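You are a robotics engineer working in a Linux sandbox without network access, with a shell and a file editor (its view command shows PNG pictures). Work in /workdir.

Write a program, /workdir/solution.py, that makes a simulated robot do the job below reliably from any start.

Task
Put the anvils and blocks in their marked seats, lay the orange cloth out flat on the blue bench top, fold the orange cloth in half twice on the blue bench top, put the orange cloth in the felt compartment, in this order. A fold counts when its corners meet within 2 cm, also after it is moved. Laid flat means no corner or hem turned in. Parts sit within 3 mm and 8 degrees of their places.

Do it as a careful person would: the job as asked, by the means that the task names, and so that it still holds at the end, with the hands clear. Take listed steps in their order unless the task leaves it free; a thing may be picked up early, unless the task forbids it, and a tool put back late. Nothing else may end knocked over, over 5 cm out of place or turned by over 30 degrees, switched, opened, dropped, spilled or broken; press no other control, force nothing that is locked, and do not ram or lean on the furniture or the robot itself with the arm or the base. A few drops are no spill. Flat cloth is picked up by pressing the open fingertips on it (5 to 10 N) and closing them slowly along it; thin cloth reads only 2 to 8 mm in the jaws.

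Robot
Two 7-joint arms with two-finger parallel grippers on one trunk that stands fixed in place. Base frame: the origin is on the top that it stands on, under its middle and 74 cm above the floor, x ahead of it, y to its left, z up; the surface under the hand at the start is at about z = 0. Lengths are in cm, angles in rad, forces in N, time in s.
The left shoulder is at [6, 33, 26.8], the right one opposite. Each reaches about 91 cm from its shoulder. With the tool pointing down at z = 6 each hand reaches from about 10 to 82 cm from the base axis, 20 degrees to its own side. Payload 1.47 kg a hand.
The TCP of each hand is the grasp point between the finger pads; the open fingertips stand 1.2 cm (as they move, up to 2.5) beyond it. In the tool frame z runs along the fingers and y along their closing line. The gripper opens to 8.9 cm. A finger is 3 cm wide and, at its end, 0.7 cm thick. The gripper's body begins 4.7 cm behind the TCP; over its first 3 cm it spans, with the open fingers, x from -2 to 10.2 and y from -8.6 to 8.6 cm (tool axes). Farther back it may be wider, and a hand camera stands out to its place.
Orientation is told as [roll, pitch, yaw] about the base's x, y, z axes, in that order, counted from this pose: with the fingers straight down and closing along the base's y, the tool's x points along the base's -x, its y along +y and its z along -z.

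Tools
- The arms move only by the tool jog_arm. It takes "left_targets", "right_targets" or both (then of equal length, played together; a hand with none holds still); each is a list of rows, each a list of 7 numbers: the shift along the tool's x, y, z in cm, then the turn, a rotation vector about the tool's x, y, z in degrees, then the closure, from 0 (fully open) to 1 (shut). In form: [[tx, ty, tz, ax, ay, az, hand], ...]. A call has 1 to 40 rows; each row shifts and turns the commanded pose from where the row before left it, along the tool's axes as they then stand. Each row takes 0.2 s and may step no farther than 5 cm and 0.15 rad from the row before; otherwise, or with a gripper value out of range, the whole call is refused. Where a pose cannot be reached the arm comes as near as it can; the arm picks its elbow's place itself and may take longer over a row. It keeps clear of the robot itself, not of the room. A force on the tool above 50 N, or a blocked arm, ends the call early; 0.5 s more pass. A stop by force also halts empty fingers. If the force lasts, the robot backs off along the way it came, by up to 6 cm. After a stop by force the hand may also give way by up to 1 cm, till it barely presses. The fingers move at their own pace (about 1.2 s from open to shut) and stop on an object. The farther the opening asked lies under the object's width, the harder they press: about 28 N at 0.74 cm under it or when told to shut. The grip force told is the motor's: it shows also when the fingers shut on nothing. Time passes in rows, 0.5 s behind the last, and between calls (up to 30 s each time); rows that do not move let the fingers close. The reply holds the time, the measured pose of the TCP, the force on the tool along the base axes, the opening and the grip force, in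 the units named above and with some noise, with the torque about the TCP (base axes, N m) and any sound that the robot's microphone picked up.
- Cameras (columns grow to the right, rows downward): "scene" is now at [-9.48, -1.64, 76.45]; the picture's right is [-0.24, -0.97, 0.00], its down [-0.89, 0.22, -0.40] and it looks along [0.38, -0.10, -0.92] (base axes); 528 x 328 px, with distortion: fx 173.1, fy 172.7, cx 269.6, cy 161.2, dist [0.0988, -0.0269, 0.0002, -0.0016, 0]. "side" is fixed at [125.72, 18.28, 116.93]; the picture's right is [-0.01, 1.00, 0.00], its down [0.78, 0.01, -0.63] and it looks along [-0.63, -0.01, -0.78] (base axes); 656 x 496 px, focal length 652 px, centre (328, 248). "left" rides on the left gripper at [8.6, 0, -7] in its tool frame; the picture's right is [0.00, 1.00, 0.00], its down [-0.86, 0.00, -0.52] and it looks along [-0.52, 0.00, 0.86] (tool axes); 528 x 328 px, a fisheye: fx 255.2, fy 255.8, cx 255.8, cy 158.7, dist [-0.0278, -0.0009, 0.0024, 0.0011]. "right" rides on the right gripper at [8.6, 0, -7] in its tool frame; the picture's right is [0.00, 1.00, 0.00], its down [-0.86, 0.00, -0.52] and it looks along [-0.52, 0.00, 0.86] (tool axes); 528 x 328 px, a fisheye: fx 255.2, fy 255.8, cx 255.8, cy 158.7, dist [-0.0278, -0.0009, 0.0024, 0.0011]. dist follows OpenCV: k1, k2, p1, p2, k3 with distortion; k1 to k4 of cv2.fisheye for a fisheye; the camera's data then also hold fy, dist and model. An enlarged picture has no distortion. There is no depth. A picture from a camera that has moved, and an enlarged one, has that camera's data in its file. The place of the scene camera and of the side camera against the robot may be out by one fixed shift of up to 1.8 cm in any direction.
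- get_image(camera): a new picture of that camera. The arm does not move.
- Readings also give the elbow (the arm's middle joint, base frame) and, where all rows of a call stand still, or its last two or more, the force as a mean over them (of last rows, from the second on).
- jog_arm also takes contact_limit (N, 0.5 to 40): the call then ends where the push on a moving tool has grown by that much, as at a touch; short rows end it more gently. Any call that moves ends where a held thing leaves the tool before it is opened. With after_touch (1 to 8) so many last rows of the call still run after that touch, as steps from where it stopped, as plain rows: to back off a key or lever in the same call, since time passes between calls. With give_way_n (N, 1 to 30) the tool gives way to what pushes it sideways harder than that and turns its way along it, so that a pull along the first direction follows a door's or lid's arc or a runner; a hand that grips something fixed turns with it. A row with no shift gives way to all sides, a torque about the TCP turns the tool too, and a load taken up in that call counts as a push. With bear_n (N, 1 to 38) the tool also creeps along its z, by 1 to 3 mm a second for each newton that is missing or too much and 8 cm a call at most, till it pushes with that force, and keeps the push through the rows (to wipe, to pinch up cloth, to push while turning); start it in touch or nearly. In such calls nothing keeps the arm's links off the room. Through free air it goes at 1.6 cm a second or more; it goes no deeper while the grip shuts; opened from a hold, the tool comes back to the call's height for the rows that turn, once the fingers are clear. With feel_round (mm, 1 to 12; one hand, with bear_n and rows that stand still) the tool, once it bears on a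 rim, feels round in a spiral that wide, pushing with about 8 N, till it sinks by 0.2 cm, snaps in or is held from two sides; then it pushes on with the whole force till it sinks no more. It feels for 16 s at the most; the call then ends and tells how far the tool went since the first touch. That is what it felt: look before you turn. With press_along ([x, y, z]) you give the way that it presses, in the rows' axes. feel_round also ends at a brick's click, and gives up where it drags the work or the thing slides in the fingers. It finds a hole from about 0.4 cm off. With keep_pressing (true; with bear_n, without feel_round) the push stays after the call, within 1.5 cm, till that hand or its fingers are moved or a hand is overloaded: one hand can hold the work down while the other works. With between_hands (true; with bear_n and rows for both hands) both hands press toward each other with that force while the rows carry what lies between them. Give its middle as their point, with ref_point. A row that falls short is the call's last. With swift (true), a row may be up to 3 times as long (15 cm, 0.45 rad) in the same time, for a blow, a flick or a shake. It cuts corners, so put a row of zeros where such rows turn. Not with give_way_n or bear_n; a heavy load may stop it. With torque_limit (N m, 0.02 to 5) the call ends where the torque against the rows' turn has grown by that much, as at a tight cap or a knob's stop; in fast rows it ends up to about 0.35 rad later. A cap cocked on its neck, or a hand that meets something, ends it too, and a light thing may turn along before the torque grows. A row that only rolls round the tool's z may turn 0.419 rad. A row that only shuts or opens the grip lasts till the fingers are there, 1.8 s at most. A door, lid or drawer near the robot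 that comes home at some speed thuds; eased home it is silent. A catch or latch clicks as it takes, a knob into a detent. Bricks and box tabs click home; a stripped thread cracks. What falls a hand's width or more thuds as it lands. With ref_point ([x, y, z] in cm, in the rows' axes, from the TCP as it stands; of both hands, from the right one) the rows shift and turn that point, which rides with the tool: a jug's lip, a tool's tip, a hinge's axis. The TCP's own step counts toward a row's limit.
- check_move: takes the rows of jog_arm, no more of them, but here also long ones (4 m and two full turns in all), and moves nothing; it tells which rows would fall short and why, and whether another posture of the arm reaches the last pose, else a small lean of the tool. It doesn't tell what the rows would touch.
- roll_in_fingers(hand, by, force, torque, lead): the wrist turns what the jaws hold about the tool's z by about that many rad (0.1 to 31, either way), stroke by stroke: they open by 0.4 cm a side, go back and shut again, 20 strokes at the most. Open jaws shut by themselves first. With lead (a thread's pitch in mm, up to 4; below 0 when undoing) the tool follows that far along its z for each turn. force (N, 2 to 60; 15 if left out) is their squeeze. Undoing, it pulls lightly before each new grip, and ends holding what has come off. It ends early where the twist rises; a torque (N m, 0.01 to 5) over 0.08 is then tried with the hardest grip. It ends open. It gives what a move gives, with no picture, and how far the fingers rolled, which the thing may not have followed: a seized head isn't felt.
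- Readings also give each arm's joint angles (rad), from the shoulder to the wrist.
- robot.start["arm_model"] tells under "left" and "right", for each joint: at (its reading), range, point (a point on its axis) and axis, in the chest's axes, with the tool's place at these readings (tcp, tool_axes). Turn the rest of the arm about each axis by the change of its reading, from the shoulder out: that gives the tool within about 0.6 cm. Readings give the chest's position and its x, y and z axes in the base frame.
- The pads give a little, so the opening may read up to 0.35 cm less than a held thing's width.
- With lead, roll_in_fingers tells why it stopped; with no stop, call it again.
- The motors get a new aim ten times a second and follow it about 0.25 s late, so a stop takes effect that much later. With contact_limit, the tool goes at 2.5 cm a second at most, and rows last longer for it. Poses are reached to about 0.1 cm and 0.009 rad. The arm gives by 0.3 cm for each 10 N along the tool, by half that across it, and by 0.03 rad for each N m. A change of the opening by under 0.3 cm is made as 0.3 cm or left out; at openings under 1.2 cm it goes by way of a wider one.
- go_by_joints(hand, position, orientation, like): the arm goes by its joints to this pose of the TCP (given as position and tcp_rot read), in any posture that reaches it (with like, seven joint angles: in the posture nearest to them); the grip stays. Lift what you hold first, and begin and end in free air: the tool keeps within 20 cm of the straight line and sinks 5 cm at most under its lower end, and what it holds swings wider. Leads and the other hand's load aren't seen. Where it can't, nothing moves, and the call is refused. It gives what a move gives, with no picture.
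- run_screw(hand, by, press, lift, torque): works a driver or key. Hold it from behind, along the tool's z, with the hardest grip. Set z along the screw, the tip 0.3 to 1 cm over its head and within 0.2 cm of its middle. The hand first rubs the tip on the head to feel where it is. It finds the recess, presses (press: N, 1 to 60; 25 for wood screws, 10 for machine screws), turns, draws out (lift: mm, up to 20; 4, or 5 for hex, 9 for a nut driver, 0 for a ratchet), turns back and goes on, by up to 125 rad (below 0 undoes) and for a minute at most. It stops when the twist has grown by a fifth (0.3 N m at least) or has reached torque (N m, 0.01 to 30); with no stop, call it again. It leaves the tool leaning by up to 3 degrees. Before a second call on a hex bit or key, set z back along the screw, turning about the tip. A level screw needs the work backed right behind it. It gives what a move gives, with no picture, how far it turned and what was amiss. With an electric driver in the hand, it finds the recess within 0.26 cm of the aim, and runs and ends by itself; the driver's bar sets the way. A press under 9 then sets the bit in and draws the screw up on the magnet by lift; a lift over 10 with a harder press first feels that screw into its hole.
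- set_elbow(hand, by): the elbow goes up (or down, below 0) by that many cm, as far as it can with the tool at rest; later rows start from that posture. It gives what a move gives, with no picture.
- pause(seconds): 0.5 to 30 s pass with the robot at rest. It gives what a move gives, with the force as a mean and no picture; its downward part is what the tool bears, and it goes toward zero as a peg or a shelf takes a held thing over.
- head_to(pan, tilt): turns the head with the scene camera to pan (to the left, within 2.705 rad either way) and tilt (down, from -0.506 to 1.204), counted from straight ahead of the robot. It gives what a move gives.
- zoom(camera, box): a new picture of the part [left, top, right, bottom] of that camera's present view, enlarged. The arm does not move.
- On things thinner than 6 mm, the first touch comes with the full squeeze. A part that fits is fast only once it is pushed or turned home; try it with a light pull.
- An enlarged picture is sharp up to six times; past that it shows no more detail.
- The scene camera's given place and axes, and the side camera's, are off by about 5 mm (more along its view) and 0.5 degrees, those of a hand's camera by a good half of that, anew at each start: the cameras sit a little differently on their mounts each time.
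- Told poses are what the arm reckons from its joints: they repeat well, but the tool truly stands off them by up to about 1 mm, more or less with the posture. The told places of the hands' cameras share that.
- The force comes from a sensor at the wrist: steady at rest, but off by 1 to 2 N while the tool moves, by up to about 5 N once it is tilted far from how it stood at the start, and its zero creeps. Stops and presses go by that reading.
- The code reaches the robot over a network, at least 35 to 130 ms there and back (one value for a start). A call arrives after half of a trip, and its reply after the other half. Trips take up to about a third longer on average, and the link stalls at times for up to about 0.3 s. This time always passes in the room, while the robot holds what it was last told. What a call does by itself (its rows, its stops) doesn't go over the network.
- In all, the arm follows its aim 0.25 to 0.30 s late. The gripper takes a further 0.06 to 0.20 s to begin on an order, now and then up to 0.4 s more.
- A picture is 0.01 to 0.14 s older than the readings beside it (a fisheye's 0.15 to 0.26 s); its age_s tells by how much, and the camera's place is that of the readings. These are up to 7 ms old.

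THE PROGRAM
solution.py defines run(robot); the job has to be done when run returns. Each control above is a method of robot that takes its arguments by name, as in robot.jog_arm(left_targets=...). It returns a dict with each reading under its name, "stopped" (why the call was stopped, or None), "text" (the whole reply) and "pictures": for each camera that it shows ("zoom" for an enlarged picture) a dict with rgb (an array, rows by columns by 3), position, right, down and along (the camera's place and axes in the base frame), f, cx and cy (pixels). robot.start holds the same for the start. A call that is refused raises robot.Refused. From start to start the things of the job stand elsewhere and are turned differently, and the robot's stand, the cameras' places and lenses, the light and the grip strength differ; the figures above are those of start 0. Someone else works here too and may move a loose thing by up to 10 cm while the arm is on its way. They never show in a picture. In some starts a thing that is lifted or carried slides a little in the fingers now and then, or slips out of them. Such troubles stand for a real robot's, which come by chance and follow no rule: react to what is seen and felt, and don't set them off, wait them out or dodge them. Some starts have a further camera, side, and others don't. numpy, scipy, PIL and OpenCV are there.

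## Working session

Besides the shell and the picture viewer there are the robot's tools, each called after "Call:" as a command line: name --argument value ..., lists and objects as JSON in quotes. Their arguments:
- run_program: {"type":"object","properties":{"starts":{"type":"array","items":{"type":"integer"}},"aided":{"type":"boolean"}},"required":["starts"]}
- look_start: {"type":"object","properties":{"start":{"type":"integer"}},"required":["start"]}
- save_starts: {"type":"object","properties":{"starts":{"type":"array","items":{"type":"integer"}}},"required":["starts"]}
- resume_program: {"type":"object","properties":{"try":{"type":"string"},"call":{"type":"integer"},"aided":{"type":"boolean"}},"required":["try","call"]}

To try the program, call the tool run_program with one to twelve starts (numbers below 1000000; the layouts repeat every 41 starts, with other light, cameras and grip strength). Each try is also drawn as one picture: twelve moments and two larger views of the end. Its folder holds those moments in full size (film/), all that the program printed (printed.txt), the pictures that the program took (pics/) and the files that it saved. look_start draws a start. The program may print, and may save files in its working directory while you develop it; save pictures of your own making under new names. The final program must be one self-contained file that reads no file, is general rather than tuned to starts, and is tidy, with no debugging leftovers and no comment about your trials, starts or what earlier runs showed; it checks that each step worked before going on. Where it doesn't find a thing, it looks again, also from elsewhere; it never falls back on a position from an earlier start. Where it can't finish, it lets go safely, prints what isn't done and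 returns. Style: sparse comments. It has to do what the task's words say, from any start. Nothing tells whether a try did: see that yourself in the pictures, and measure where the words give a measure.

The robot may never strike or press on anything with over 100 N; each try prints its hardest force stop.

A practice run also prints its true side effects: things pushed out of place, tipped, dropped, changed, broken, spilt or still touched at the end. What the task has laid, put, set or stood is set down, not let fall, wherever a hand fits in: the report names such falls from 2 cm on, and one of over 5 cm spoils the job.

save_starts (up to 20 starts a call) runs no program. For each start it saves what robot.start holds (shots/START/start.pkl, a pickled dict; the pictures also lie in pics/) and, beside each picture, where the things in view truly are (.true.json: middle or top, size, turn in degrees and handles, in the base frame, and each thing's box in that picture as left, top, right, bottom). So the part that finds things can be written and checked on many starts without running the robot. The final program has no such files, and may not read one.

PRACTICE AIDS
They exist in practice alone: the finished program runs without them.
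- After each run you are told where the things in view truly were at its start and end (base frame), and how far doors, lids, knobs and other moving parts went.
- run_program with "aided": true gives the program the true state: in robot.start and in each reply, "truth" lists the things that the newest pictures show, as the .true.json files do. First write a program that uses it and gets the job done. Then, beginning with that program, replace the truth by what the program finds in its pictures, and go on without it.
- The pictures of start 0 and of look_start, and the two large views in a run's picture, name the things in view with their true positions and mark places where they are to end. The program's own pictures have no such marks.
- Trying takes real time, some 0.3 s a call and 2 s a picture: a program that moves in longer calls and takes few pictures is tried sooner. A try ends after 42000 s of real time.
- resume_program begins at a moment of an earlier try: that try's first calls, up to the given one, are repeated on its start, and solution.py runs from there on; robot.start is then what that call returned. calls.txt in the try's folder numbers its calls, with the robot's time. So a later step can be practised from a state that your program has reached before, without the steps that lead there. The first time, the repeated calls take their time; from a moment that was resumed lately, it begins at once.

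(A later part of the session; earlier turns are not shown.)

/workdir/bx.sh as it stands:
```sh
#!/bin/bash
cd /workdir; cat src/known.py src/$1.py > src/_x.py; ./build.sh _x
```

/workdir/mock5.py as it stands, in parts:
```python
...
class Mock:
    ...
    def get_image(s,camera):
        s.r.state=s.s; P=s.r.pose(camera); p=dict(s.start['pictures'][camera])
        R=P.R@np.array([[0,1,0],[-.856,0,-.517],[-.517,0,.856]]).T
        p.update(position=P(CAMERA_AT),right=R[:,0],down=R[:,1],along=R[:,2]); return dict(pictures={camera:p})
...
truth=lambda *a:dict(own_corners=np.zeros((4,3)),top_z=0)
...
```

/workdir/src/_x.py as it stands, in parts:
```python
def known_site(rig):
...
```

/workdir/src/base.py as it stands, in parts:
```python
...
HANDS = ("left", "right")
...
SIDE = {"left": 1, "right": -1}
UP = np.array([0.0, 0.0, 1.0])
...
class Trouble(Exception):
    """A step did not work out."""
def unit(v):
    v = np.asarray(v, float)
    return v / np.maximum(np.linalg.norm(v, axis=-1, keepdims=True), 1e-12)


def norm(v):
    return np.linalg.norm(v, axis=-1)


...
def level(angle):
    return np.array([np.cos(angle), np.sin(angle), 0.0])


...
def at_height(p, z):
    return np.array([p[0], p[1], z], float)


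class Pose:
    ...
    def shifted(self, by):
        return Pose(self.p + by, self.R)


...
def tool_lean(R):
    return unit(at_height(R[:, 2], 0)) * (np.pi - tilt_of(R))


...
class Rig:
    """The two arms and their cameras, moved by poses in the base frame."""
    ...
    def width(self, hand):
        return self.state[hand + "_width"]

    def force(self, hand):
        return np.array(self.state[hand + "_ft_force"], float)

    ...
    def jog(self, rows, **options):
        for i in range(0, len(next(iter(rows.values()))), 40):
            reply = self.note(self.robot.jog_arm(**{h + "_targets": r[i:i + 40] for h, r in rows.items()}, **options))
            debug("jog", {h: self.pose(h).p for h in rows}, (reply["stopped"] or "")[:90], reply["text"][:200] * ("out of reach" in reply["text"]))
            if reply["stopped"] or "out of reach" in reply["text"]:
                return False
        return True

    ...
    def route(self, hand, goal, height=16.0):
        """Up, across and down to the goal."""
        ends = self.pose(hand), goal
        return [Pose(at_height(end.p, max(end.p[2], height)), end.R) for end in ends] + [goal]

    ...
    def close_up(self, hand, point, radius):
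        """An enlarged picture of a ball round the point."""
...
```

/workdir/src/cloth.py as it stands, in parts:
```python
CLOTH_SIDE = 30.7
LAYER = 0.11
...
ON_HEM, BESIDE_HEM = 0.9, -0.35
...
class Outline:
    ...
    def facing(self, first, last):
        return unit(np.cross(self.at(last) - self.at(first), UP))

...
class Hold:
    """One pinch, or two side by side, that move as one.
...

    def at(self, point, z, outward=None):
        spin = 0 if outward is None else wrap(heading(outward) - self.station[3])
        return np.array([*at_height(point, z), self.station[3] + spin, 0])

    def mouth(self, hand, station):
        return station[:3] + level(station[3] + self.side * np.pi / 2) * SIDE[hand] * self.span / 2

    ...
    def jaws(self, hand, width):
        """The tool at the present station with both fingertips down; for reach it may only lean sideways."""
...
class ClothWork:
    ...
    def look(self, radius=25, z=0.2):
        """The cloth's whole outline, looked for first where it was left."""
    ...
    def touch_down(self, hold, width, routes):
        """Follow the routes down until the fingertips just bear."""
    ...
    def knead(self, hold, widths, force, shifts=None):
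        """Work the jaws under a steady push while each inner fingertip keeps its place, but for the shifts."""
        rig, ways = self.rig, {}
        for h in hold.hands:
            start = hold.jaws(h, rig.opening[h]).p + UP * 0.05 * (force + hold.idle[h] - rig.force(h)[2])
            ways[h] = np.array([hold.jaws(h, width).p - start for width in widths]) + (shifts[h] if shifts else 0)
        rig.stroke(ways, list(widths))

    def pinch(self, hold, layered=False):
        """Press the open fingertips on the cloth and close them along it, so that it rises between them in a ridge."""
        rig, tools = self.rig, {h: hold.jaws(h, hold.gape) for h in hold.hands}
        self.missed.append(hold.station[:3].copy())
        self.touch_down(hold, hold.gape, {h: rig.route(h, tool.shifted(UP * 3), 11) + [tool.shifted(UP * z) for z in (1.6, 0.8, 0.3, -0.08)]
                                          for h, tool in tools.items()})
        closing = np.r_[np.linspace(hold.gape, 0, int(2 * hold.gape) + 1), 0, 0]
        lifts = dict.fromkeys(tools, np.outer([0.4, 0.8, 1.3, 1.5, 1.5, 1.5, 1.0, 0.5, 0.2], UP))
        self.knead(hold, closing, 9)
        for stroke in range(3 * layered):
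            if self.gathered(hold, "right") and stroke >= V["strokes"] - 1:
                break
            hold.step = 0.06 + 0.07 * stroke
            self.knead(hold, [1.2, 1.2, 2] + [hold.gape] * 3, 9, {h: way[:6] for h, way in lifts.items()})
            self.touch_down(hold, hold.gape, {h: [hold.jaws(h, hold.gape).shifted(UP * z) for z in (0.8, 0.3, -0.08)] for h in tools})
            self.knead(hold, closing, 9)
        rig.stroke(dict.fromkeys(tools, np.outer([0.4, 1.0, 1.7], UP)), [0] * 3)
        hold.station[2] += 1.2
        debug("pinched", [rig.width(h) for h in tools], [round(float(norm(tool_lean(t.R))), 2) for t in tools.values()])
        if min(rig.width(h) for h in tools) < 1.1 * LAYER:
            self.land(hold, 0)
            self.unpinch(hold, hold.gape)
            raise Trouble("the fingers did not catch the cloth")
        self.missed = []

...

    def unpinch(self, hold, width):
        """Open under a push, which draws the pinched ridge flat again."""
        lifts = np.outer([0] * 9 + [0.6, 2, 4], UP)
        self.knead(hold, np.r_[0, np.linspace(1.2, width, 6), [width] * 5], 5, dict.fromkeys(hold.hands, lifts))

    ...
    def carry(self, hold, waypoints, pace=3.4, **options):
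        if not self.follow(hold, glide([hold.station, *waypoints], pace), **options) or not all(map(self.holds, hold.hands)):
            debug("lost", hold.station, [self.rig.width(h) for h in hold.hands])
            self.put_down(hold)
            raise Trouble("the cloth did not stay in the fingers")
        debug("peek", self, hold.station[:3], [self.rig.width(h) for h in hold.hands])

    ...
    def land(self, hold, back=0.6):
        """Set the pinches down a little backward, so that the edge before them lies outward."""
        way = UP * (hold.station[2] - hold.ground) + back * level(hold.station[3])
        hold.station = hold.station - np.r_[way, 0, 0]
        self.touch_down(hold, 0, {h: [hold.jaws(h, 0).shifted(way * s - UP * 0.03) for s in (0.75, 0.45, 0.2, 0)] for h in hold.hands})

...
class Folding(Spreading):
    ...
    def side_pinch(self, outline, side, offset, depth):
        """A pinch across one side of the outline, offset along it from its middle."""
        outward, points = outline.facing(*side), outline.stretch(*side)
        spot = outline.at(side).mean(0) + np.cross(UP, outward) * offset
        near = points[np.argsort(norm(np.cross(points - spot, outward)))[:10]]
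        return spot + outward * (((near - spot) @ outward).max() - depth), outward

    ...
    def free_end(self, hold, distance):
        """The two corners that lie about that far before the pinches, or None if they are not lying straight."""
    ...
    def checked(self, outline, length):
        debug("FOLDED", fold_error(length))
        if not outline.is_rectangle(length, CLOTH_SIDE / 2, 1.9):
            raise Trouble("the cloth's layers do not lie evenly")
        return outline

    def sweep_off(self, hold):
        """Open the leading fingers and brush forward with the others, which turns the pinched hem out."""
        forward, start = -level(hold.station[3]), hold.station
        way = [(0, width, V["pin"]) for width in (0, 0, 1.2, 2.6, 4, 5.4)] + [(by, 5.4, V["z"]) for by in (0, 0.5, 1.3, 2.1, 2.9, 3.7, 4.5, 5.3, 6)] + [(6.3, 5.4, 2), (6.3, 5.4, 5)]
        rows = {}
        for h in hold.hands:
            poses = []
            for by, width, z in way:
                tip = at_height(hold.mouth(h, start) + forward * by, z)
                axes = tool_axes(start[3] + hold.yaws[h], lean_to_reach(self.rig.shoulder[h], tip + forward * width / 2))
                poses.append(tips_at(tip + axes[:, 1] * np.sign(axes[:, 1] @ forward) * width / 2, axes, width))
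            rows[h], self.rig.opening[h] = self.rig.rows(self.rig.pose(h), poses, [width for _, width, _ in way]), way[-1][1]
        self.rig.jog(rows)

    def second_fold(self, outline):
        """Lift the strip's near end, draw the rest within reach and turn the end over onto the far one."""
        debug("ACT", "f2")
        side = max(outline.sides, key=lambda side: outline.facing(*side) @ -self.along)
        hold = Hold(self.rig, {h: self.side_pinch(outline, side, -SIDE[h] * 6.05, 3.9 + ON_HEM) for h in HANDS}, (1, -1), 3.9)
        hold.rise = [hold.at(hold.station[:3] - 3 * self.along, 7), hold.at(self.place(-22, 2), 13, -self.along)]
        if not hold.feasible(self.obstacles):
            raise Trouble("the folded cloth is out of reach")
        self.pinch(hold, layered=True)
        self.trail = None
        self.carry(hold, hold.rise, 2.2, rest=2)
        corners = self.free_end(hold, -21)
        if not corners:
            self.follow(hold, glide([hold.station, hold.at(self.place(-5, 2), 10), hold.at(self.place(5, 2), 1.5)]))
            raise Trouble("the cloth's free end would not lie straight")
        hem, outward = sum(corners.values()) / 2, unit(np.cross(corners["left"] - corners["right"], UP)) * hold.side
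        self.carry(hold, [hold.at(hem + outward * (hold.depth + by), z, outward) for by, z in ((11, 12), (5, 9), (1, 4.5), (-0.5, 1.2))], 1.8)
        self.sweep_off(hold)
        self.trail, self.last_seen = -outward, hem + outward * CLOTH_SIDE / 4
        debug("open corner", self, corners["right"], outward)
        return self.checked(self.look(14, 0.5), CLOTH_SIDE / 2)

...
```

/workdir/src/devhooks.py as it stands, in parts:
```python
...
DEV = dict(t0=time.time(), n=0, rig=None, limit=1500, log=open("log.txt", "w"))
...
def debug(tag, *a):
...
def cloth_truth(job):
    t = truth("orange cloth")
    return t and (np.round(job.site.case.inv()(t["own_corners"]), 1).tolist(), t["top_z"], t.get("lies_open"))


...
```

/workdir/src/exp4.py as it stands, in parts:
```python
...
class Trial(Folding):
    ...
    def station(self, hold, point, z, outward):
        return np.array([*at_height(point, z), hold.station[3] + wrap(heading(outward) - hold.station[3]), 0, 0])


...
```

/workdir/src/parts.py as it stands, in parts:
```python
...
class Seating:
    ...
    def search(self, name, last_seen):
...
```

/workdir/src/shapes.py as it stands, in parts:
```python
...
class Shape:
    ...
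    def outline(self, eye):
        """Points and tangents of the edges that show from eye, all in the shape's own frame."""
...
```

View /workdir/pics/m.png

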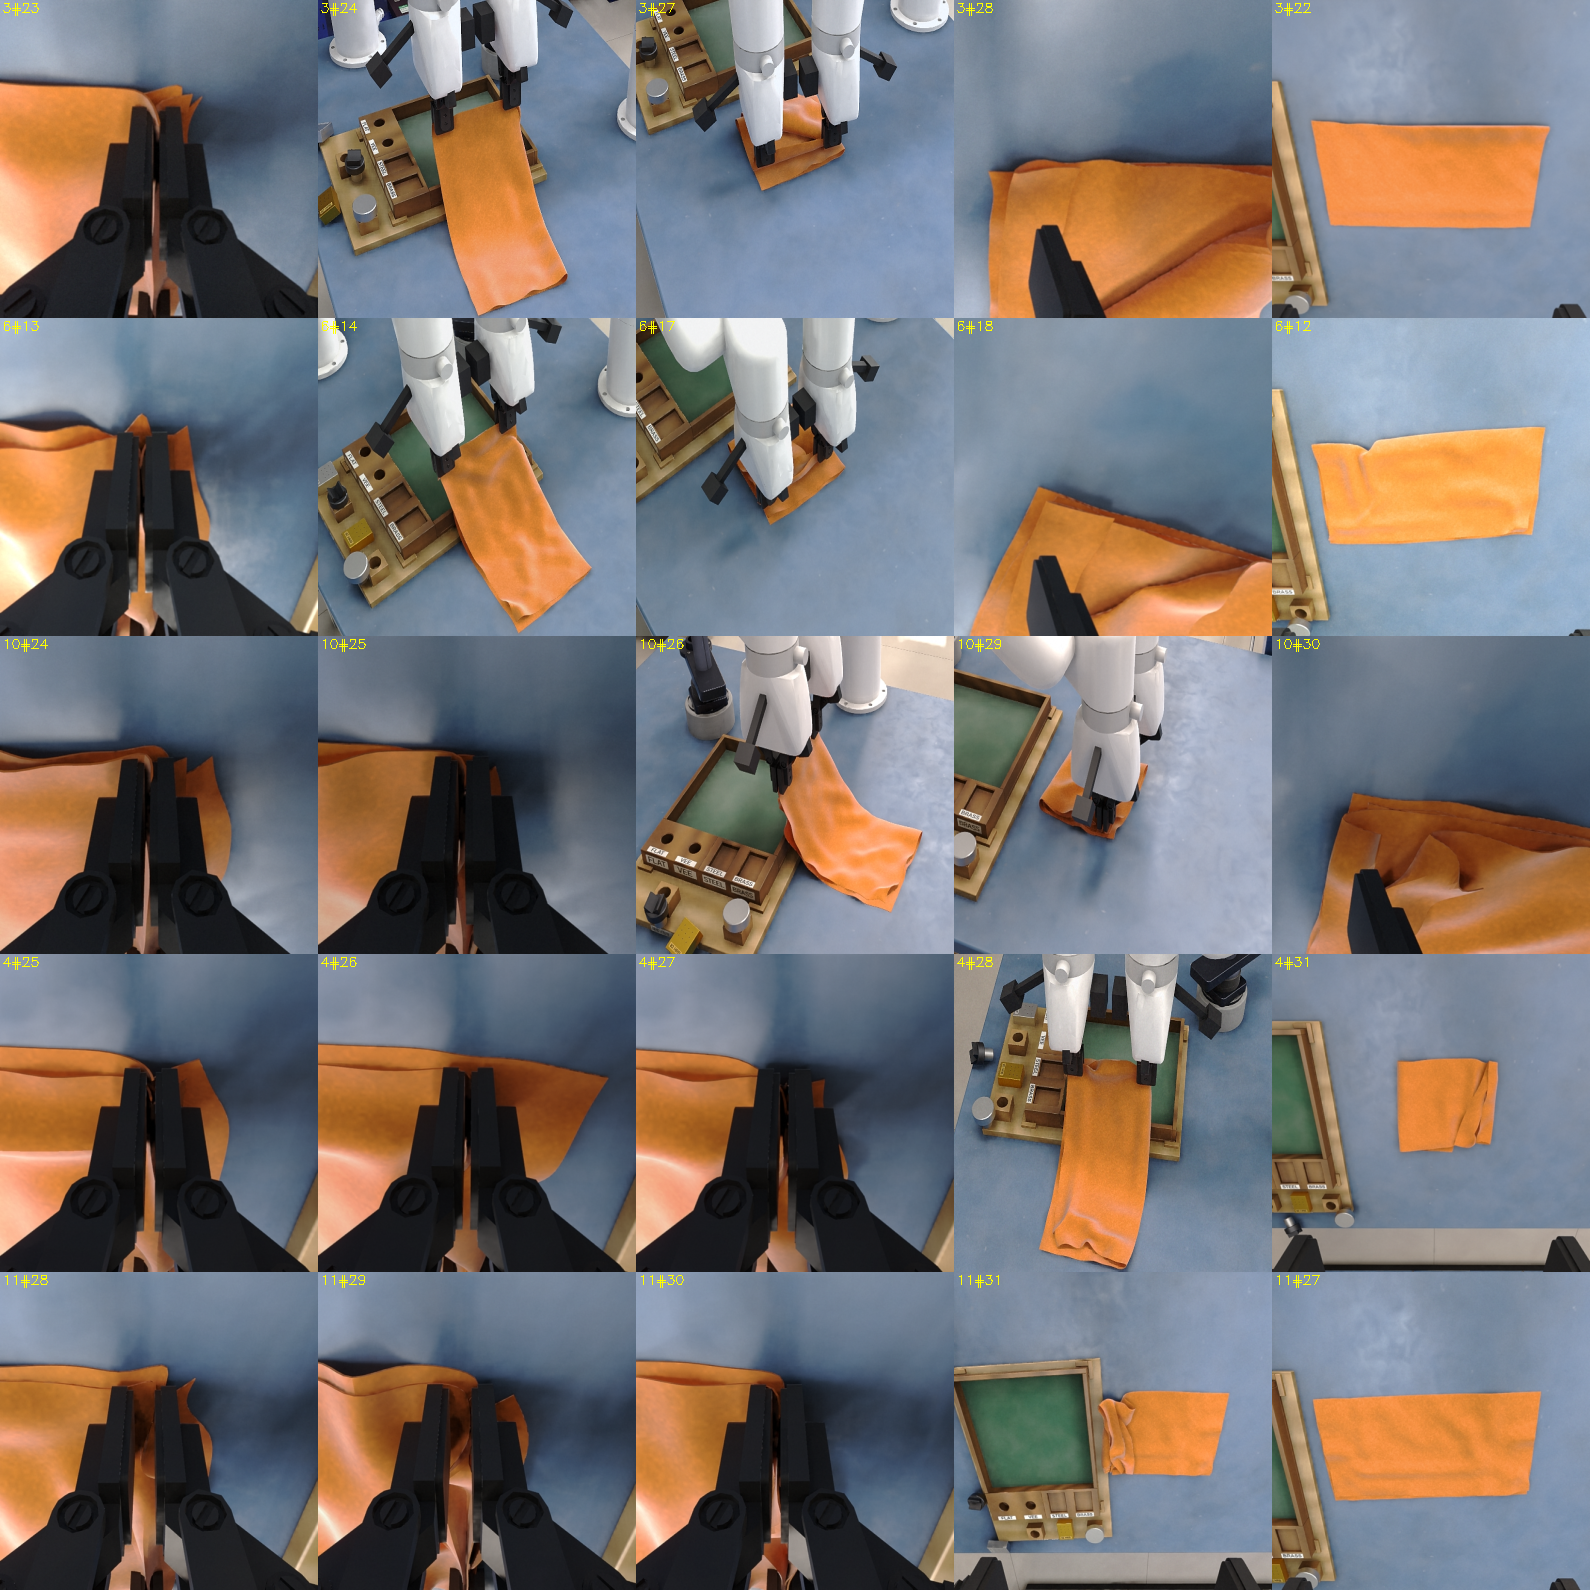

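```bash
cd /workdir; python looks.py 25 228 5:5 8:4 9:6 13:2 12:5 22:4; for s in 5 8; do grep -e "look:" -e ACT runs/025_start$s/log.txt | sed -n 11,19p | cut -c1-200; done
```

```text
[173 1464] look: #16 948.45 [[30.0, 28.0, 30.5, 30.7], [2.2, 0.4, 0.5, 0.7], [1.7, 2.3, 1.7, 1.9]] ([[17.8, 18.4, 0.1], [20.2, -9.7, 0.1], [48.8, -11.3, 1.1], [48.6, 19.1, 0.1]], 1.1, 0.95)
[173 1464] ACT: He 0.78 90.90 27.50
[201 1755] look: #19 974.18 [[30.3, 30.8, 31.0, 30.3], [0.3, 0.8, 0.5, 0.6], [1.9, 2.0, 1.7, 1.9]] ([[18.1, 15.9, 0.1], [18.5, -14.7, 0.1], [49.5, -14.7, 0.6], [48.8, 16.3, 0.1]], 0.8, 0.98)
[201 1755] ACT: He 2.05 180.35 27.37
[230 2064] look: #22 969.93 [[29.5, 30.9, 30.8, 28.7], [2.3, 0.5, 0.5, 0.9], [2.1, 1.8, 1.9, 1.8]] ([[48.1, 16.5, 0.1], [20.3, 11.8, 0.1], [18.9, -16.6, 0.3], [50.2, -14.4, 0.1]], 1.0, 0.97)
[230 2064] ACT: He 0.92 182.16 23.80
[260 2389] look: #25 910.77 [[30.5, 31.0, 24.7, 30.5], [0.8, 0.6, 0.7, 2.2], [1.8, 1.9, 1.8, 2.3]] ([[53.9, -11.5, 0.1], [45.5, 11.8, 1.1], [19.7, 16.1, 0.3], [22.7, -14.6, 0.1]], 1.6, 0.92)
[260 2389] ACT: He 2.73 185.73 26.81
[288 2686] look: #28 973.94 [[31.0, 30.7, 30.5, 30.1], [0.6, 0.9, 0.6, 0.4], [1.8, 1.8, 2.0, 1.8]] ([[16.3, -14.5, 0.1], [47.4, -14.5, 0.1], [48.3, 16.3, 0.2], [18.1, 16.9, 0.1]], 0.7, 0.98)
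[174 1707] look: #16 949.63 [[29.8, 30.7, 30.4, 29.6], [1.4, 0.9, 0.3, 1.0], [1.7, 2.2, 1.9, 1.7]] ([[18.0, 18.1, 0.5], [47.9, 16.6, 0.3], [46.6, -14.4, 0.1], [16.9, -11.1, 1.8]], 1.8, 0.96)
[174 1707] ACT: He 1.52 87.46 27.58
[204 2030] look: #19 980.05 [[30.0, 30.9, 30.5, 30.9], [0.6, 0.9, 0.4, 0.5], [1.8, 2.2, 1.8, 1.8]] ([[17.6, 16.6, 0.4], [48.8, 16.7, 0.2], [49.1, -14.2, 0.1], [19.0, -13.0, 1.8]], 1.8, 0.99)
[204 2030] ACT: He 1.91 90.17 27.24
[233 2324] look: #22 975.49 [[29.5, 31.0, 30.7, 30.5], [0.7, 0.9, 0.4, 0.4], [1.8, 2.2, 1.8, 1.7]] ([[17.7, 16.1, 0.3], [48.5, 17.1, 0.4], [49.6, -13.9, 0.1], [19.3, -13.0, 1.8]], 1.8, 0.99)
[233 2324] ACT: He 2.24 92.11 27.03
[262 2620] look: #25 975.74 [[30.2, 30.9, 30.3, 30.4], [0.7, 0.8, 0.5, 0.5], [1.8, 2.2, 1.8, 1.9]] ([[17.8, 16.9, 0.3], [48.5, 16.5, 0.1], [49.1, -14.2, 0.1], [19.0, -13.1, 1.8]], 1.8, 0.99)
[262 2621] ACT: He 2.40 89.31 27.41
[291 2951] look: #28 977.75 [[30.0, 31.0, 31.0, 30.4], [0.6, 0.8, 0.4, 0.3], [1.8, 2.1, 1.8, 1.8]] ([[17.9, 16.6, 0.3], [48.6, 17.3, 0.1], [49.6, -13.8, 0.1], [19.3, -13.0, 1.8]], 1.8, 0.99)
```

View /workdir/pics/m.png

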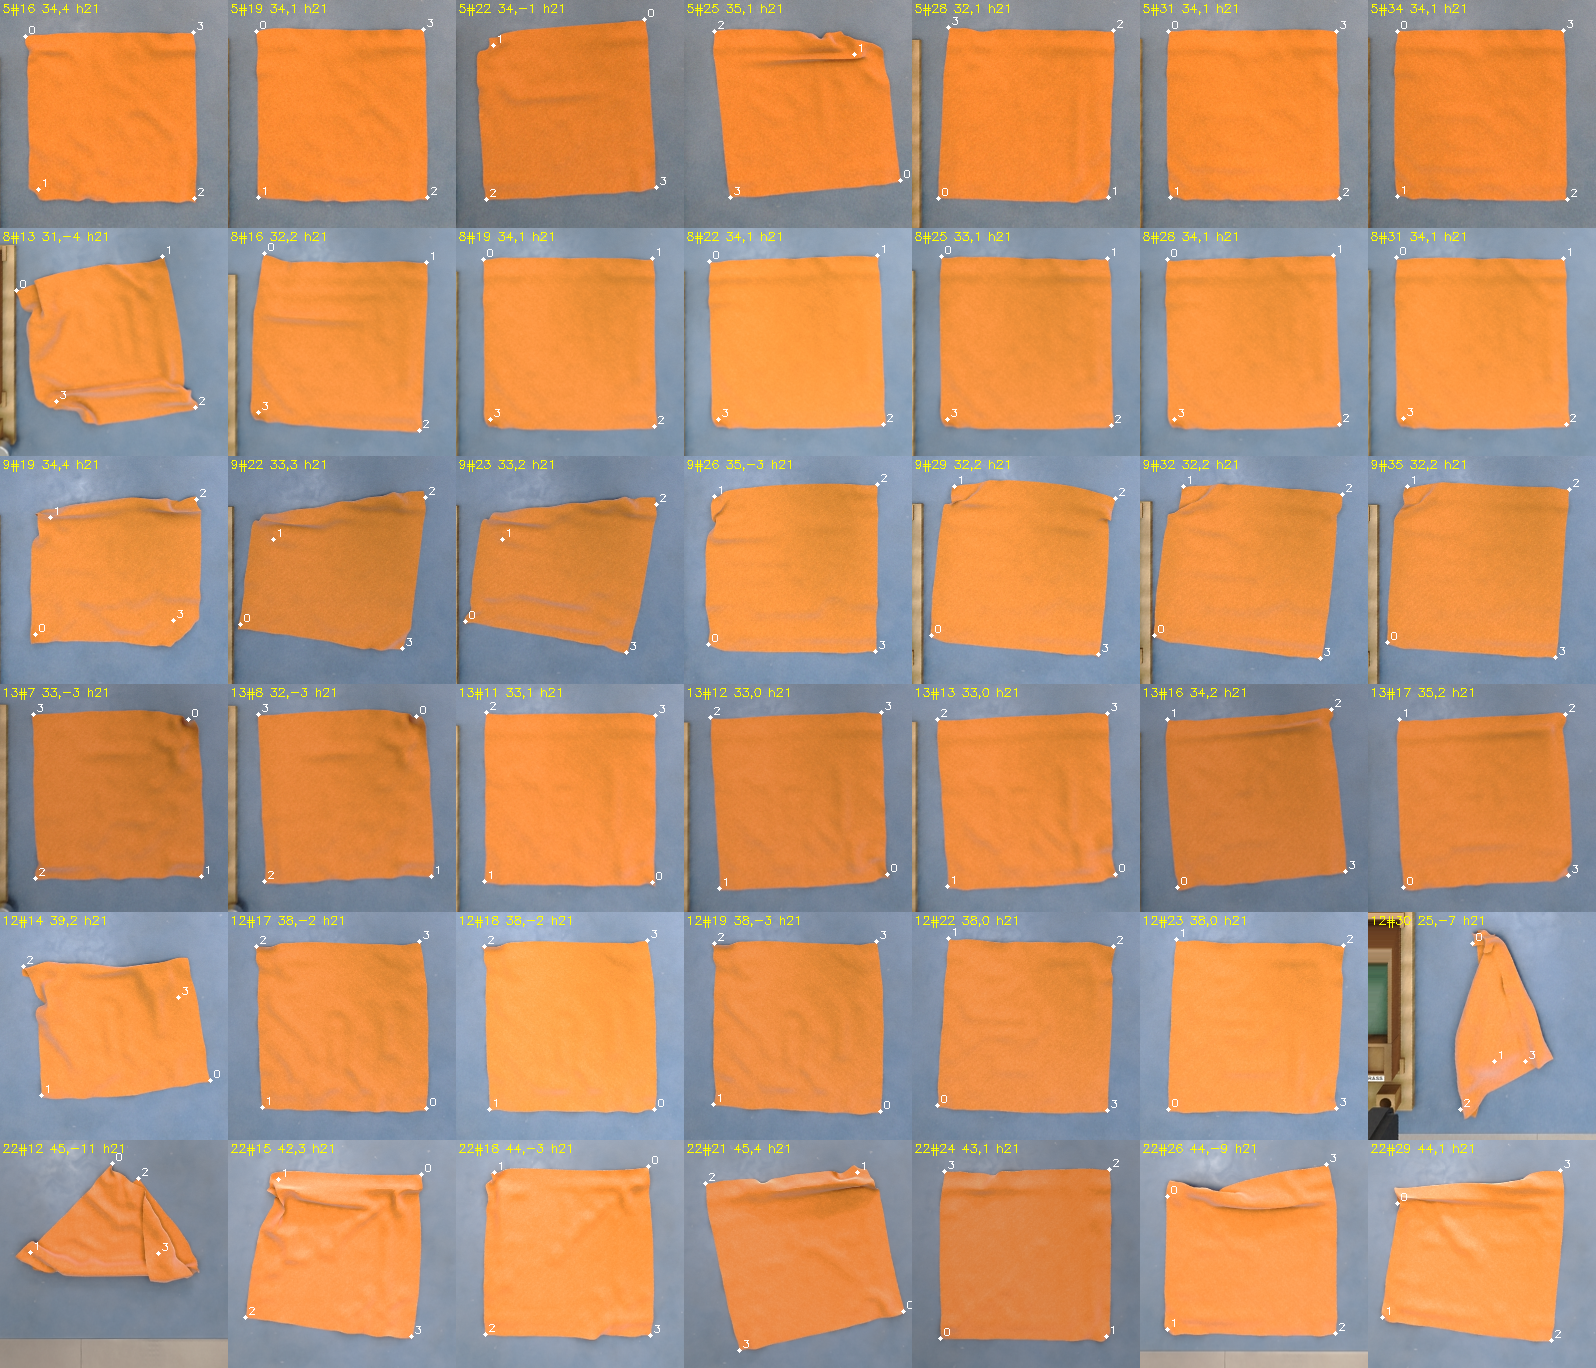

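```bash
cd /workdir; cat > pin.py <<'E'
import sys,glob,re
for f in sorted(glob.glob(f'runs/{int(sys.argv[1]):03d}_start*/log.txt'),key=lambda f:int(re.search(r'start(\d+)',f)[1])):
    o=[]
    for l in open(f):
        t=l.split('] ',1)[1]
        if t.startswith('ACT'): act=t.split()[1]
        elif t.startswith('down'): dn=re.findall(r"\(\(\[[^,]*,[^,]*, *([-\d.]+) *\]\), \(\[ *([-\d.]+)",t)
        elif t.startswith('pinched'):
            w,le=[eval(x) for x in re.findall(r'\[[^\]]*\]',t)]
            o.append(act+':'+','.join(f'{a:g}'+(f'(F{d[0]} T{d[1]} l{b})' if a<.13 else '') for a,b,d in zip(w,le,dn)))
    print(re.search(r'start(\d+)',f)[1]+':',' '.join(o).replace('0.','.'))
E
python pin.py 25; grep -h -B3 "TROUBLE: the cloth did not stay" runs/025_start{10,12,22}/log.txt | cut -c1-230
```

```text
3: D:.32 D:.07(F6.4 T-.2 l.0) D:.24 R-:.2,.2 H+:.2,.2 He:.2,.2 f1:.2,.2 f2:.2,.2 D:.29 R-:.24,.2 D:.16 R+:.29,.24
4: D:.19 D:.27 R-:.15,.19 R+:.23,.23 R+:.23,.19 H-:.19,.19 f1:.15,.19 f2:.27,.27 D:.19 D:.23 R-:.19,.23
5: D:.2 R+e:.2,.16 D:.2 R-:.29,.2 R+:.2,.2 He:.2,.2 He:.2,.16 He:.2,.2 He:.2,.2 He:.2,.2 He:.2,.2 He:.24,.16
6: D:.23 R+:.21,.21 f1:.21,.16 f2:.31,.21 st:1.12 D:.29 R-:.21,.23 R+:.21,1.04 R-:.21,.21 He:.21,.21 He:.21,.21 f1:.21,.16
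7: D:.32 R+:.27,.21 R-:.23,.21 R+:.21,.27 D:.21 R-:.23,.21 R+:.32,.36 D:.21 R-:.23,.21 R+:.23,.21 R-:.63,.21
8: D:.2 R-:.28,.2 R+:.2,.48 R-:.2,.24 He:.2,.2 He:.2,.2 He:.2,.2 He:.2,.2 He:.2,.2 He:.2,.2 He:.2,.2
9: D:.24 R-:.2,.2 R+:.2,.32 D:.2 R-:.2,.28 R+:.2,.4 He:.2,.2 H-:.2,.12(F3.2 T-.05 l.0) H-:.2,.2 He:.2,.24 He:.2,.24 He:.2,.24
10: D:1.12 R+:.29,.2 D:.16 D:.23 R-:.36,.2 R+e:.2,.2 f1:.16,.16 f2:.43,.29 st:.29 D:.23 R+e:.2,.16
11: D:.31 R-:.21,.23 R+:.21,.23 H+:.21,1.17 He:.21,.21 He:.21,.16 He:.21,.21 f1:.13,.21 f2:.31,.29 D:.21 R-:.21,.23 R+:.21,.16
12: D:.36 R-:1.17,.21 R+:.21,.21 He:.21,.21 He:0(F5.6 T.14 l.0),0(F5.1 T.11 l.0) R-:.21,.21 f1:0(F3. T.06 l.0),0(F3.3 T. l.0) f1:.09(F3.4 T.08 l.0),.15 He:.15,.21 f1:.15,0(F3.5 T.02 l.0) f1:.15,.15 D:.27 R+:.81,.21 H-:.15,.21
13: D:.48 R-:.21,.21 He:0(F5.2 T.02 l.0),.21 He:.21,.21 f1:.17,0(F4.6 T-.01 l.0) f1:.21,0(F4.7 T.06 l.0) He:.17,.21 f1:.21,0(F2.7 T.02 l.0) He:.21,.21 He:.21,.21 He:.23,.21 He:.21,.21 He:.21,.21 He:.21,.21
22: D:.4 R+:1.28,.2 R+:.2,.24 R-:.29,.24 R+:.2,.29 H-:.2,.2 He:.2,.2 He:.2,.2 He:.2,.2 He:.2,.2 He:.2,.2 He:.2,.2
[107 865] peek: #8 [0.07] ([[24.9, -9.2, 39.2], [23.6, -14.9, 11.1], [25.8, -6.2, 0.1], [25.9, -14.0, 15.3]], 40.6, 0.1)
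[109 880] jog: {'left': ([52.53,  5.26, 39.39])} stopped in row 6 (left hand): the held thing left the tool; the commanded pose is now the  
[109 880] lost: [52.51  5.59 36.63  1.62  0.  ] [0.0]
[109 880] TROUBLE: the cloth did not stay in the fingers
--
[305 2616] jog: {'left': ([76.9 , 14.92, 31.69]), 'right': ([58.23, -5.03, 31.74])} stopped in row 18 (left hand): the held thing left the tool; the commanded pose is now the 
[305 2616] lost: [67.48  5.48 29.39 -0.78  0.  ] [0.0, 0.15]
[309 2668] jog: {'left': ([53.86, 38.94,  3.84]), 'right': ([34.32, 19.43,  3.87])}  
[309 2668] TROUBLE: the cloth did not stay in the fingers
--
[74 700] jog: {'left': ([49.99, 42.05,  4.85]), 'right': ([31.17, 23.17,  4.94])}  
[74 700] lost: [40.58 32.63  2.5   2.36  0.  ] [0.0, 0.2]
[75 716] jog: {'left': ([50.03, 42.07,  4.02]), 'right': ([31.21, 23.26,  3.91])}  
[75 716] TROUBLE: the cloth did not stay in the fingers
--
[268 2765] jog: {'left': ([59.76, 32.25,  8.05]), 'right': ([42.56, 11.86,  8.79])}  time: 267.5 | left_position: [59.76, 32.25, 8.05] | left_tcp_rot: [0.002, -0.002, -2.358] | left_ft_force: [-0.1, -0.4, 0.3] | left_wrist_torque:
[268 2765] lost: [50.38 22.83  5.53  2.36  0.  ] [0.2, 0.2]
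[268 2777] jog: {'left': ([59.79, 32.29,  7.4 ]), 'right': ([42.56, 11.89,  8.75])}  time: 268.2 | left_position: [59.79, 32.29, 7.4] | left_tcp_rot: [0.0, -0.002, -2.356] | left_ft_force: [-0.4, -0.2, 0.4] | left_wrist_torque: [0
[268 2777] TROUBLE: the cloth did not stay in the fingers
```

```bash
cd /workdir; python looks.py 25 228 7 7:6 5 9 22 12 11
```

```text
(no output)
```

View /workdir/pics/m.png

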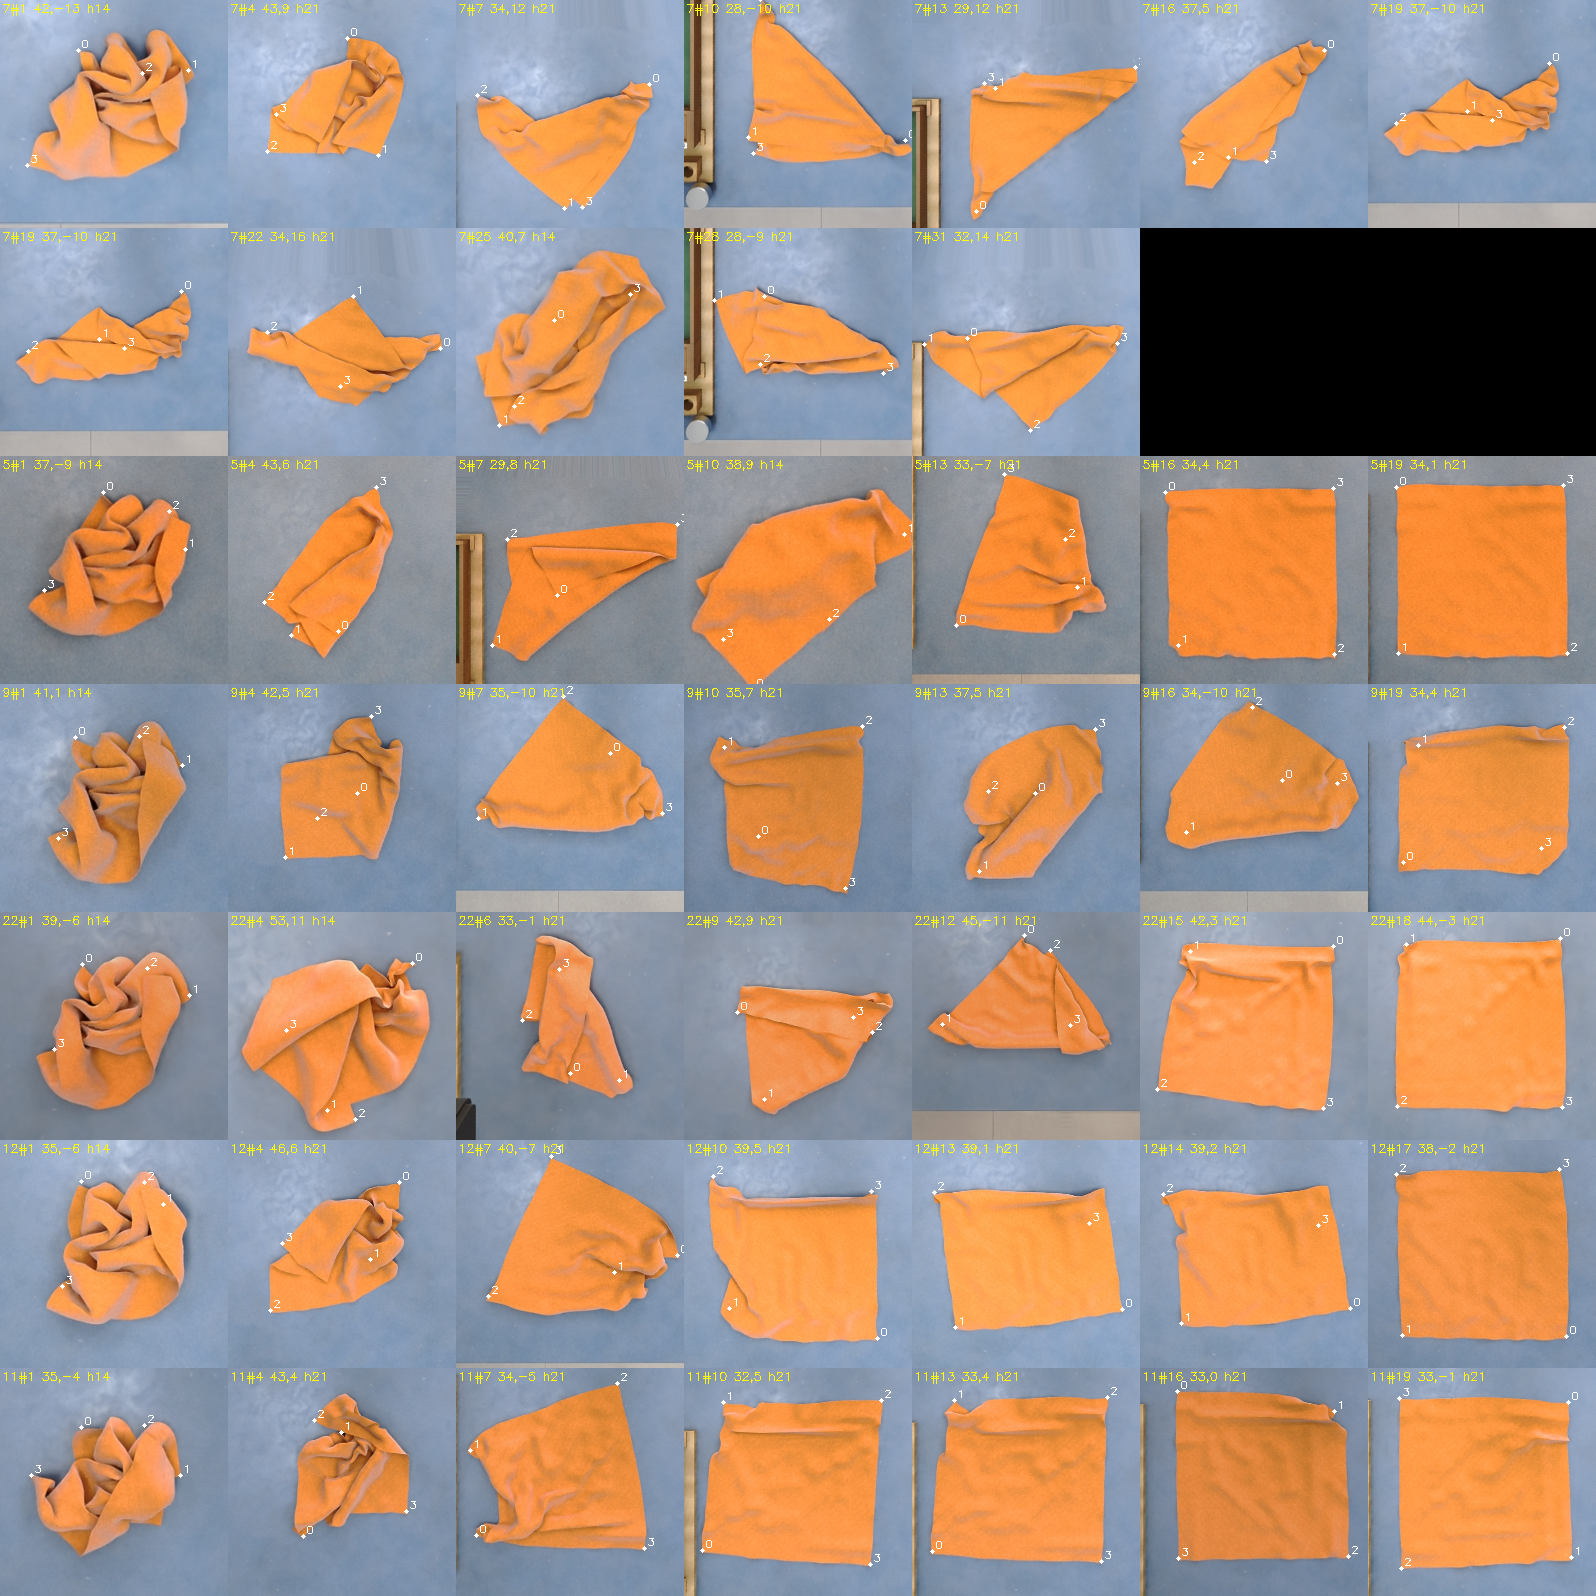

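```bash
cd /workdir; cp src/cloth.py src/cloth_v3.txt; python - <<'E'
s=open('src/cloth.py').read()
a=s.index("    def pinch(self, hold, layered=False):"); b=s.index("    def unpinch(")
s=s[:a]+'''    def pinch(self, hold, thickest=2.0):
        """Press the open fingertips on the cloth and close them along it, so that it rises between them in a ridge.

        A ridge that stands across the jaws is let out again and made wider.
        """
        rig, tools = self.rig, {h: hold.jaws(h, hold.gape) for h in hold.hands}
        self.missed.append(hold.station[:3].copy())
        routes = {h: rig.route(h, tool.shifted(UP * 3), 11) for h, tool in tools.items()}
        for stroke in range(4):
            if stroke:
                self.unpinch(hold, hold.gape)
                hold.widen(0.5)
                routes = dict.fromkeys(tools, [])
            self.touch_down(hold, hold.gape, {h: routes[h] + [hold.jaws(h, hold.gape).shifted(UP * z) for z in (1.6, 0.8, 0.3, -0.08)] for h in tools})
            self.knead(hold, np.r_[np.linspace(hold.gape, 0, int(2 * hold.gape) + 1), 0, 0], 9)
            debug("closed", hold.gape, [(rig.width(h), rig.force(h)[2]) for h in tools])
            if max(map(rig.width, tools)) < thickest:
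                break
        rig.stroke(dict.fromkeys(tools, np.outer([0.4, 1.0, 1.7], UP)), [0] * 3)
        hold.station[2] += 1.2
        debug("pinched", [rig.width(h) for h in tools], [round(float(norm(tool_lean(t.R))), 2) for t in tools.values()])
        if min(map(rig.width, tools)) < 1.1 * LAYER:
            self.land(hold, 0)
            self.unpinch(hold, hold.gape)
            raise Trouble("the fingers did not catch the cloth")
        self.missed = []

'''+s[b:]
s=s.replace('''    def at(self, point, z, outward=None):''','''    def widen(self, by):
        self.gape, self.depth = self.gape + by, self.depth + by
        self.station[:3] -= by * level(self.station[3])

    def at(self, point, z, outward=None):''')
a=s.index("    def sweep_off("); b=s.index("    def second_fold(")
s=s[:a]+s[b:]
open('src/cloth.py','w').write(s)
b=open('src/base.py').read()
b=b.replace('''reply["text"][:200] * ("out of reach" in reply["text"]))''','''[l[:300] for l in reply["text"].split("\\n") if "out of reach" in l] or "")''')
open('src/base.py','w').write(b)
E
cat > src/exp9.py <<'E'


class Trial(Folding):
    def second_fold(self, outline):
        rig, gape, outward, case = self.rig, 6.2, -self.along, self.site.case
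        side = max(outline.sides, key=lambda side: outline.facing(*side) @ outward)
        hold = Hold(rig, {h: self.side_pinch(outline, side, -SIDE[h] * 6.05, gape + ON_HEM) for h in HANDS}, (1, -1), gape)
        self.pinch(hold, 0.6)
        debug("hand", dict(keep=1, view=rig.close_up("right", hold.mouth("right", hold.station), 5)), cloth_truth(self))
        self.carry(hold, [hold.at(hold.station[:3] - outward, 8)], 2.5)
        debug("hand", dict(keep=1, view=rig.close_up("right", at_height(hold.mouth("right", hold.station), 2), 9)), cloth_truth(self))
        drop = CLOTH_SIDE - hold.depth
        at = lambda u, v, z: hold.at(case([u, v, 0]), z, outward)
        for slant in (1, 0):
            self.carry(hold, [at(20, 3 - 3 * slant, drop + 3), at(17, 3 - 6 * slant, drop + 2)], rest=2)
            debug("hand", dict(keep=1, view=rig.close_up("right", at_height(hold.mouth("right", hold.station), 4), 12)), cloth_truth(self))
            self.carry(hold, [at(24, 3 - slant, drop - 2.5), at(31, 3, drop - 8), at(38, 3, 12)], 2.6, rest=3)
            corners = self.free_end(hold, self.TRAIN - hold.depth)
            c = np.array(truth("orange cloth")["own_corners"])
            if corners and np.sort(norm(c[:, None] - c), 1)[:, 1].max() < 1.5:
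                break
        hem, outward = sum(corners.values()) / 2, unit(np.cross(corners["left"] - corners["right"], UP)) * hold.side
        left = hold.depth - 1.4
        self.carry(hold, [hold.at(hem - outward * by, z, outward) for by, z in ((left + 6, 10), (left + 1.5, 4.5), (left, 2.2))], 2.2)
        self.trail, self.last_seen = outward, hem - outward * CLOTH_SIDE / 4
        hold.ground = 0.2
        self.land(hold)
        self.unpinch(hold, hold.gape + 0.2)
        debug("open corner", self, corners["right"], outward)
        return self.checked(self.look(14, 0.5), CLOTH_SIDE / 2)


def run(robot):
    rig = DEV["rig"] = Rig(robot)
    DEV["limit"] = 1000
    robot.start["pictures"]["side"] = robot.get_image(camera="side")["pictures"]["side"]
    try:
        job = Trial(known_site(rig))
        job.last_seen = job.site.case([32, 2, 0])
        job.second_fold(job.look(20, 0.3))
    except (Exception, OutOfTime):
        debug("CRASH", traceback.format_exc()[-900:])
E
./bx.sh exp9; cat mock5.py | tail -8; python mock5.py | tail -12
```

```text
Folding.free_corner=lambda s,h,g,*a:(g,0)
truth=lambda *a:dict(own_corners=np.zeros((4,3)),top_z=0)
peek=lambda *a:None
fold_error=lambda *a:(0,3)
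_gi=Mock.get_image
Mock.get_image=lambda s,camera:dict(pictures=dict(side=0)) if camera=="side" else _gi(s,camera)
run(Mock())
print(*[l[:900 if 'CRASH' in l else 150] for l in open('log.txt') if ' jog:' not in l and 'peek' not in l and 'ed: {' not in l and 'down:' not in l][-60:],sep='')
[0 0] brink: -26.63982 [33.11  0.07  0.  ]
[10 0] look: #1 466.49 [[14.9, 30.4, 14.9, 30.6], [0.1, 0.2, 0.1, 0.2], [1.7, 1.7, 1.7, 1.7]] ([[-18.5, 20.6, 0.0], [-18.5, 20.6, 0.0], [-18.5, 20.6, [20 0] closed: 6.20 [(0.42, np.float64(12.022751345973944)), (0.42, np.float64(12.022751345973974))]
[21 0] pinched: [0.42, 0.42] [0.0, 0.0]
[21 0] hand: #2 ([[-18.5, 20.6, 0.0], [-18.5, 20.6, 0.0], [-18.5, 20.6, 0.0], [-18.5, 20.6, 0.0]], 0, None)
[23 0] hand: #4 ([[-18.5, 20.6, 0.0], [-18.5, 20.6, 0.0], [-18.5, 20.6, 0.0], [-18.5, 20.6, 0.0]], 0, None)
[26 0] hand: #6 ([[-18.5, 20.6, 0.0], [-18.5, 20.6, 0.0], [-18.5, 20.6, 0.0], [-18.5, 20.6, 0.0]], 0, None)
[39 0] hand: #9 ([[-18.5, 20.6, 0.0], [-18.5, 20.6, 0.0], [-18.5, 20.6, 0.0], [-18.5, 20.6, 0.0]], 0, None) (0, 3)
[44 1] look: #10 221.36 [[14.8, 14.7, 14.7, 14.7], [0.2, 0.1, 0.1, 0.1], [1.7, 1.7, 1.7, 1.6]] ([[-18.5, 20.6, 0.0], [-18.5, 20.6, 0.0], [-18.5, 20.6,[44 1] FOLDED: (0, 3)
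```

Call:
resume_program --try "014_start7" --call 62 --aided true

```text
start 7: the program ran to its end; ended at 154 s after 1 calls; force stops 0; side effects: none; picture: runs/026_start7/film.png
truly, at the start (base frame, cm): flat anvil middle [51.6, -9.6, 1.8], turned 12.0 degrees; vee anvil middle [39.2, -20.1, 3.4], turned -50.0 degrees; steel hardness block middle [33.4, -21.4, 2.1], turned 45.0 degrees; brass hardness block middle [44.7, -12.7, 2.1], turned -130.0 degrees; orange cloth middle [65.9, 21.5, 2.2], its own corners [[58.5, 21.8, 0.7], [69.7, 29.6, 2.3], [66.0, 25.4, 5.8], [64.1, 7.4, 0.1]], 26% lying open; blue bench top top [31.8, 15.6, 0.0], turned 45.0 degrees; felt compartment top [25.6, 0.5, 1.8], turned 45.0 degrees; anvil case middle [27.6, -1.5, 2.7], turned 45.0 degrees; anvil case work board middle [30.0, -3.9, 1.7], turned 45.0 degrees
truly, at the end (base frame, cm): flat anvil middle [51.6, -9.6, 1.8], turned 12.0 degrees; vee anvil middle [39.2, -20.1, 3.4], turned -50.0 degrees; steel hardness block middle [33.4, -21.4, 2.1], turned 45.0 degrees; brass hardness block middle [44.7, -12.7, 2.1], turned -130.0 degrees; orange cloth middle [49.1, 22.5, 0.2], its own corners [[64.9, 28.7, 0.2], [43.6, 6.7, 0.2], [44.0, 5.5, 0.1], [65.4, 28.5, 0.1]], 50% lying open; blue bench top top [31.8, 15.6, 0.0], turned 45.0 degrees; felt compartment top [25.6, 0.5, 1.8], turned 45.0 degrees; anvil case middle [27.6, -1.5, 2.7], turned 45.0 degrees; anvil case work board middle [30.0, -3.9, 1.7], turned 45.0 degrees
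```

```bash
cd /workdir; cat runs/026_start7/log.txt | cut -c1-1200; cat runs/026_start7/printed.txt | head; grep -n "out of reach" solution.py | head -3
```

```text
[154 1570] brink: -26.63982 [33.11  0.07  0.  ]
[154 1570] CRASH: Traceback (most recent call last): |   File "solution.py", line 2027, in run |     job = Trial(known_site(rig)) |   File "solution.py", line 1573, in __init__ |     super().__init__(site) |     ~~~~~~~~~~~~~~~~^^^^^^ |   File "solution.py", line 1440, in __init__ |     debug("brink", self.brink, site.case.inv()(self.middle)) |     ~~~~~^^^^^^^^^^^^^^^^^^^^^^^^^^^^^^^^^^^^^^^^^^^^^^^^^^^ |   File "solution.py", line 1943, in debug |     raise OutOfTime() | <run_path>.OutOfTime | 
205:            debug("jog", {h: self.pose(h).p for h in rows}, (reply["stopped"] or "")[:90], [l[:300] for l in reply["text"].split("\n") if "out of reach" in l] or "")
206:            if reply["stopped"] or "out of reach" in reply["text"]:
243:        """Bring an arm that has run out of reach back to an easy posture."""
```

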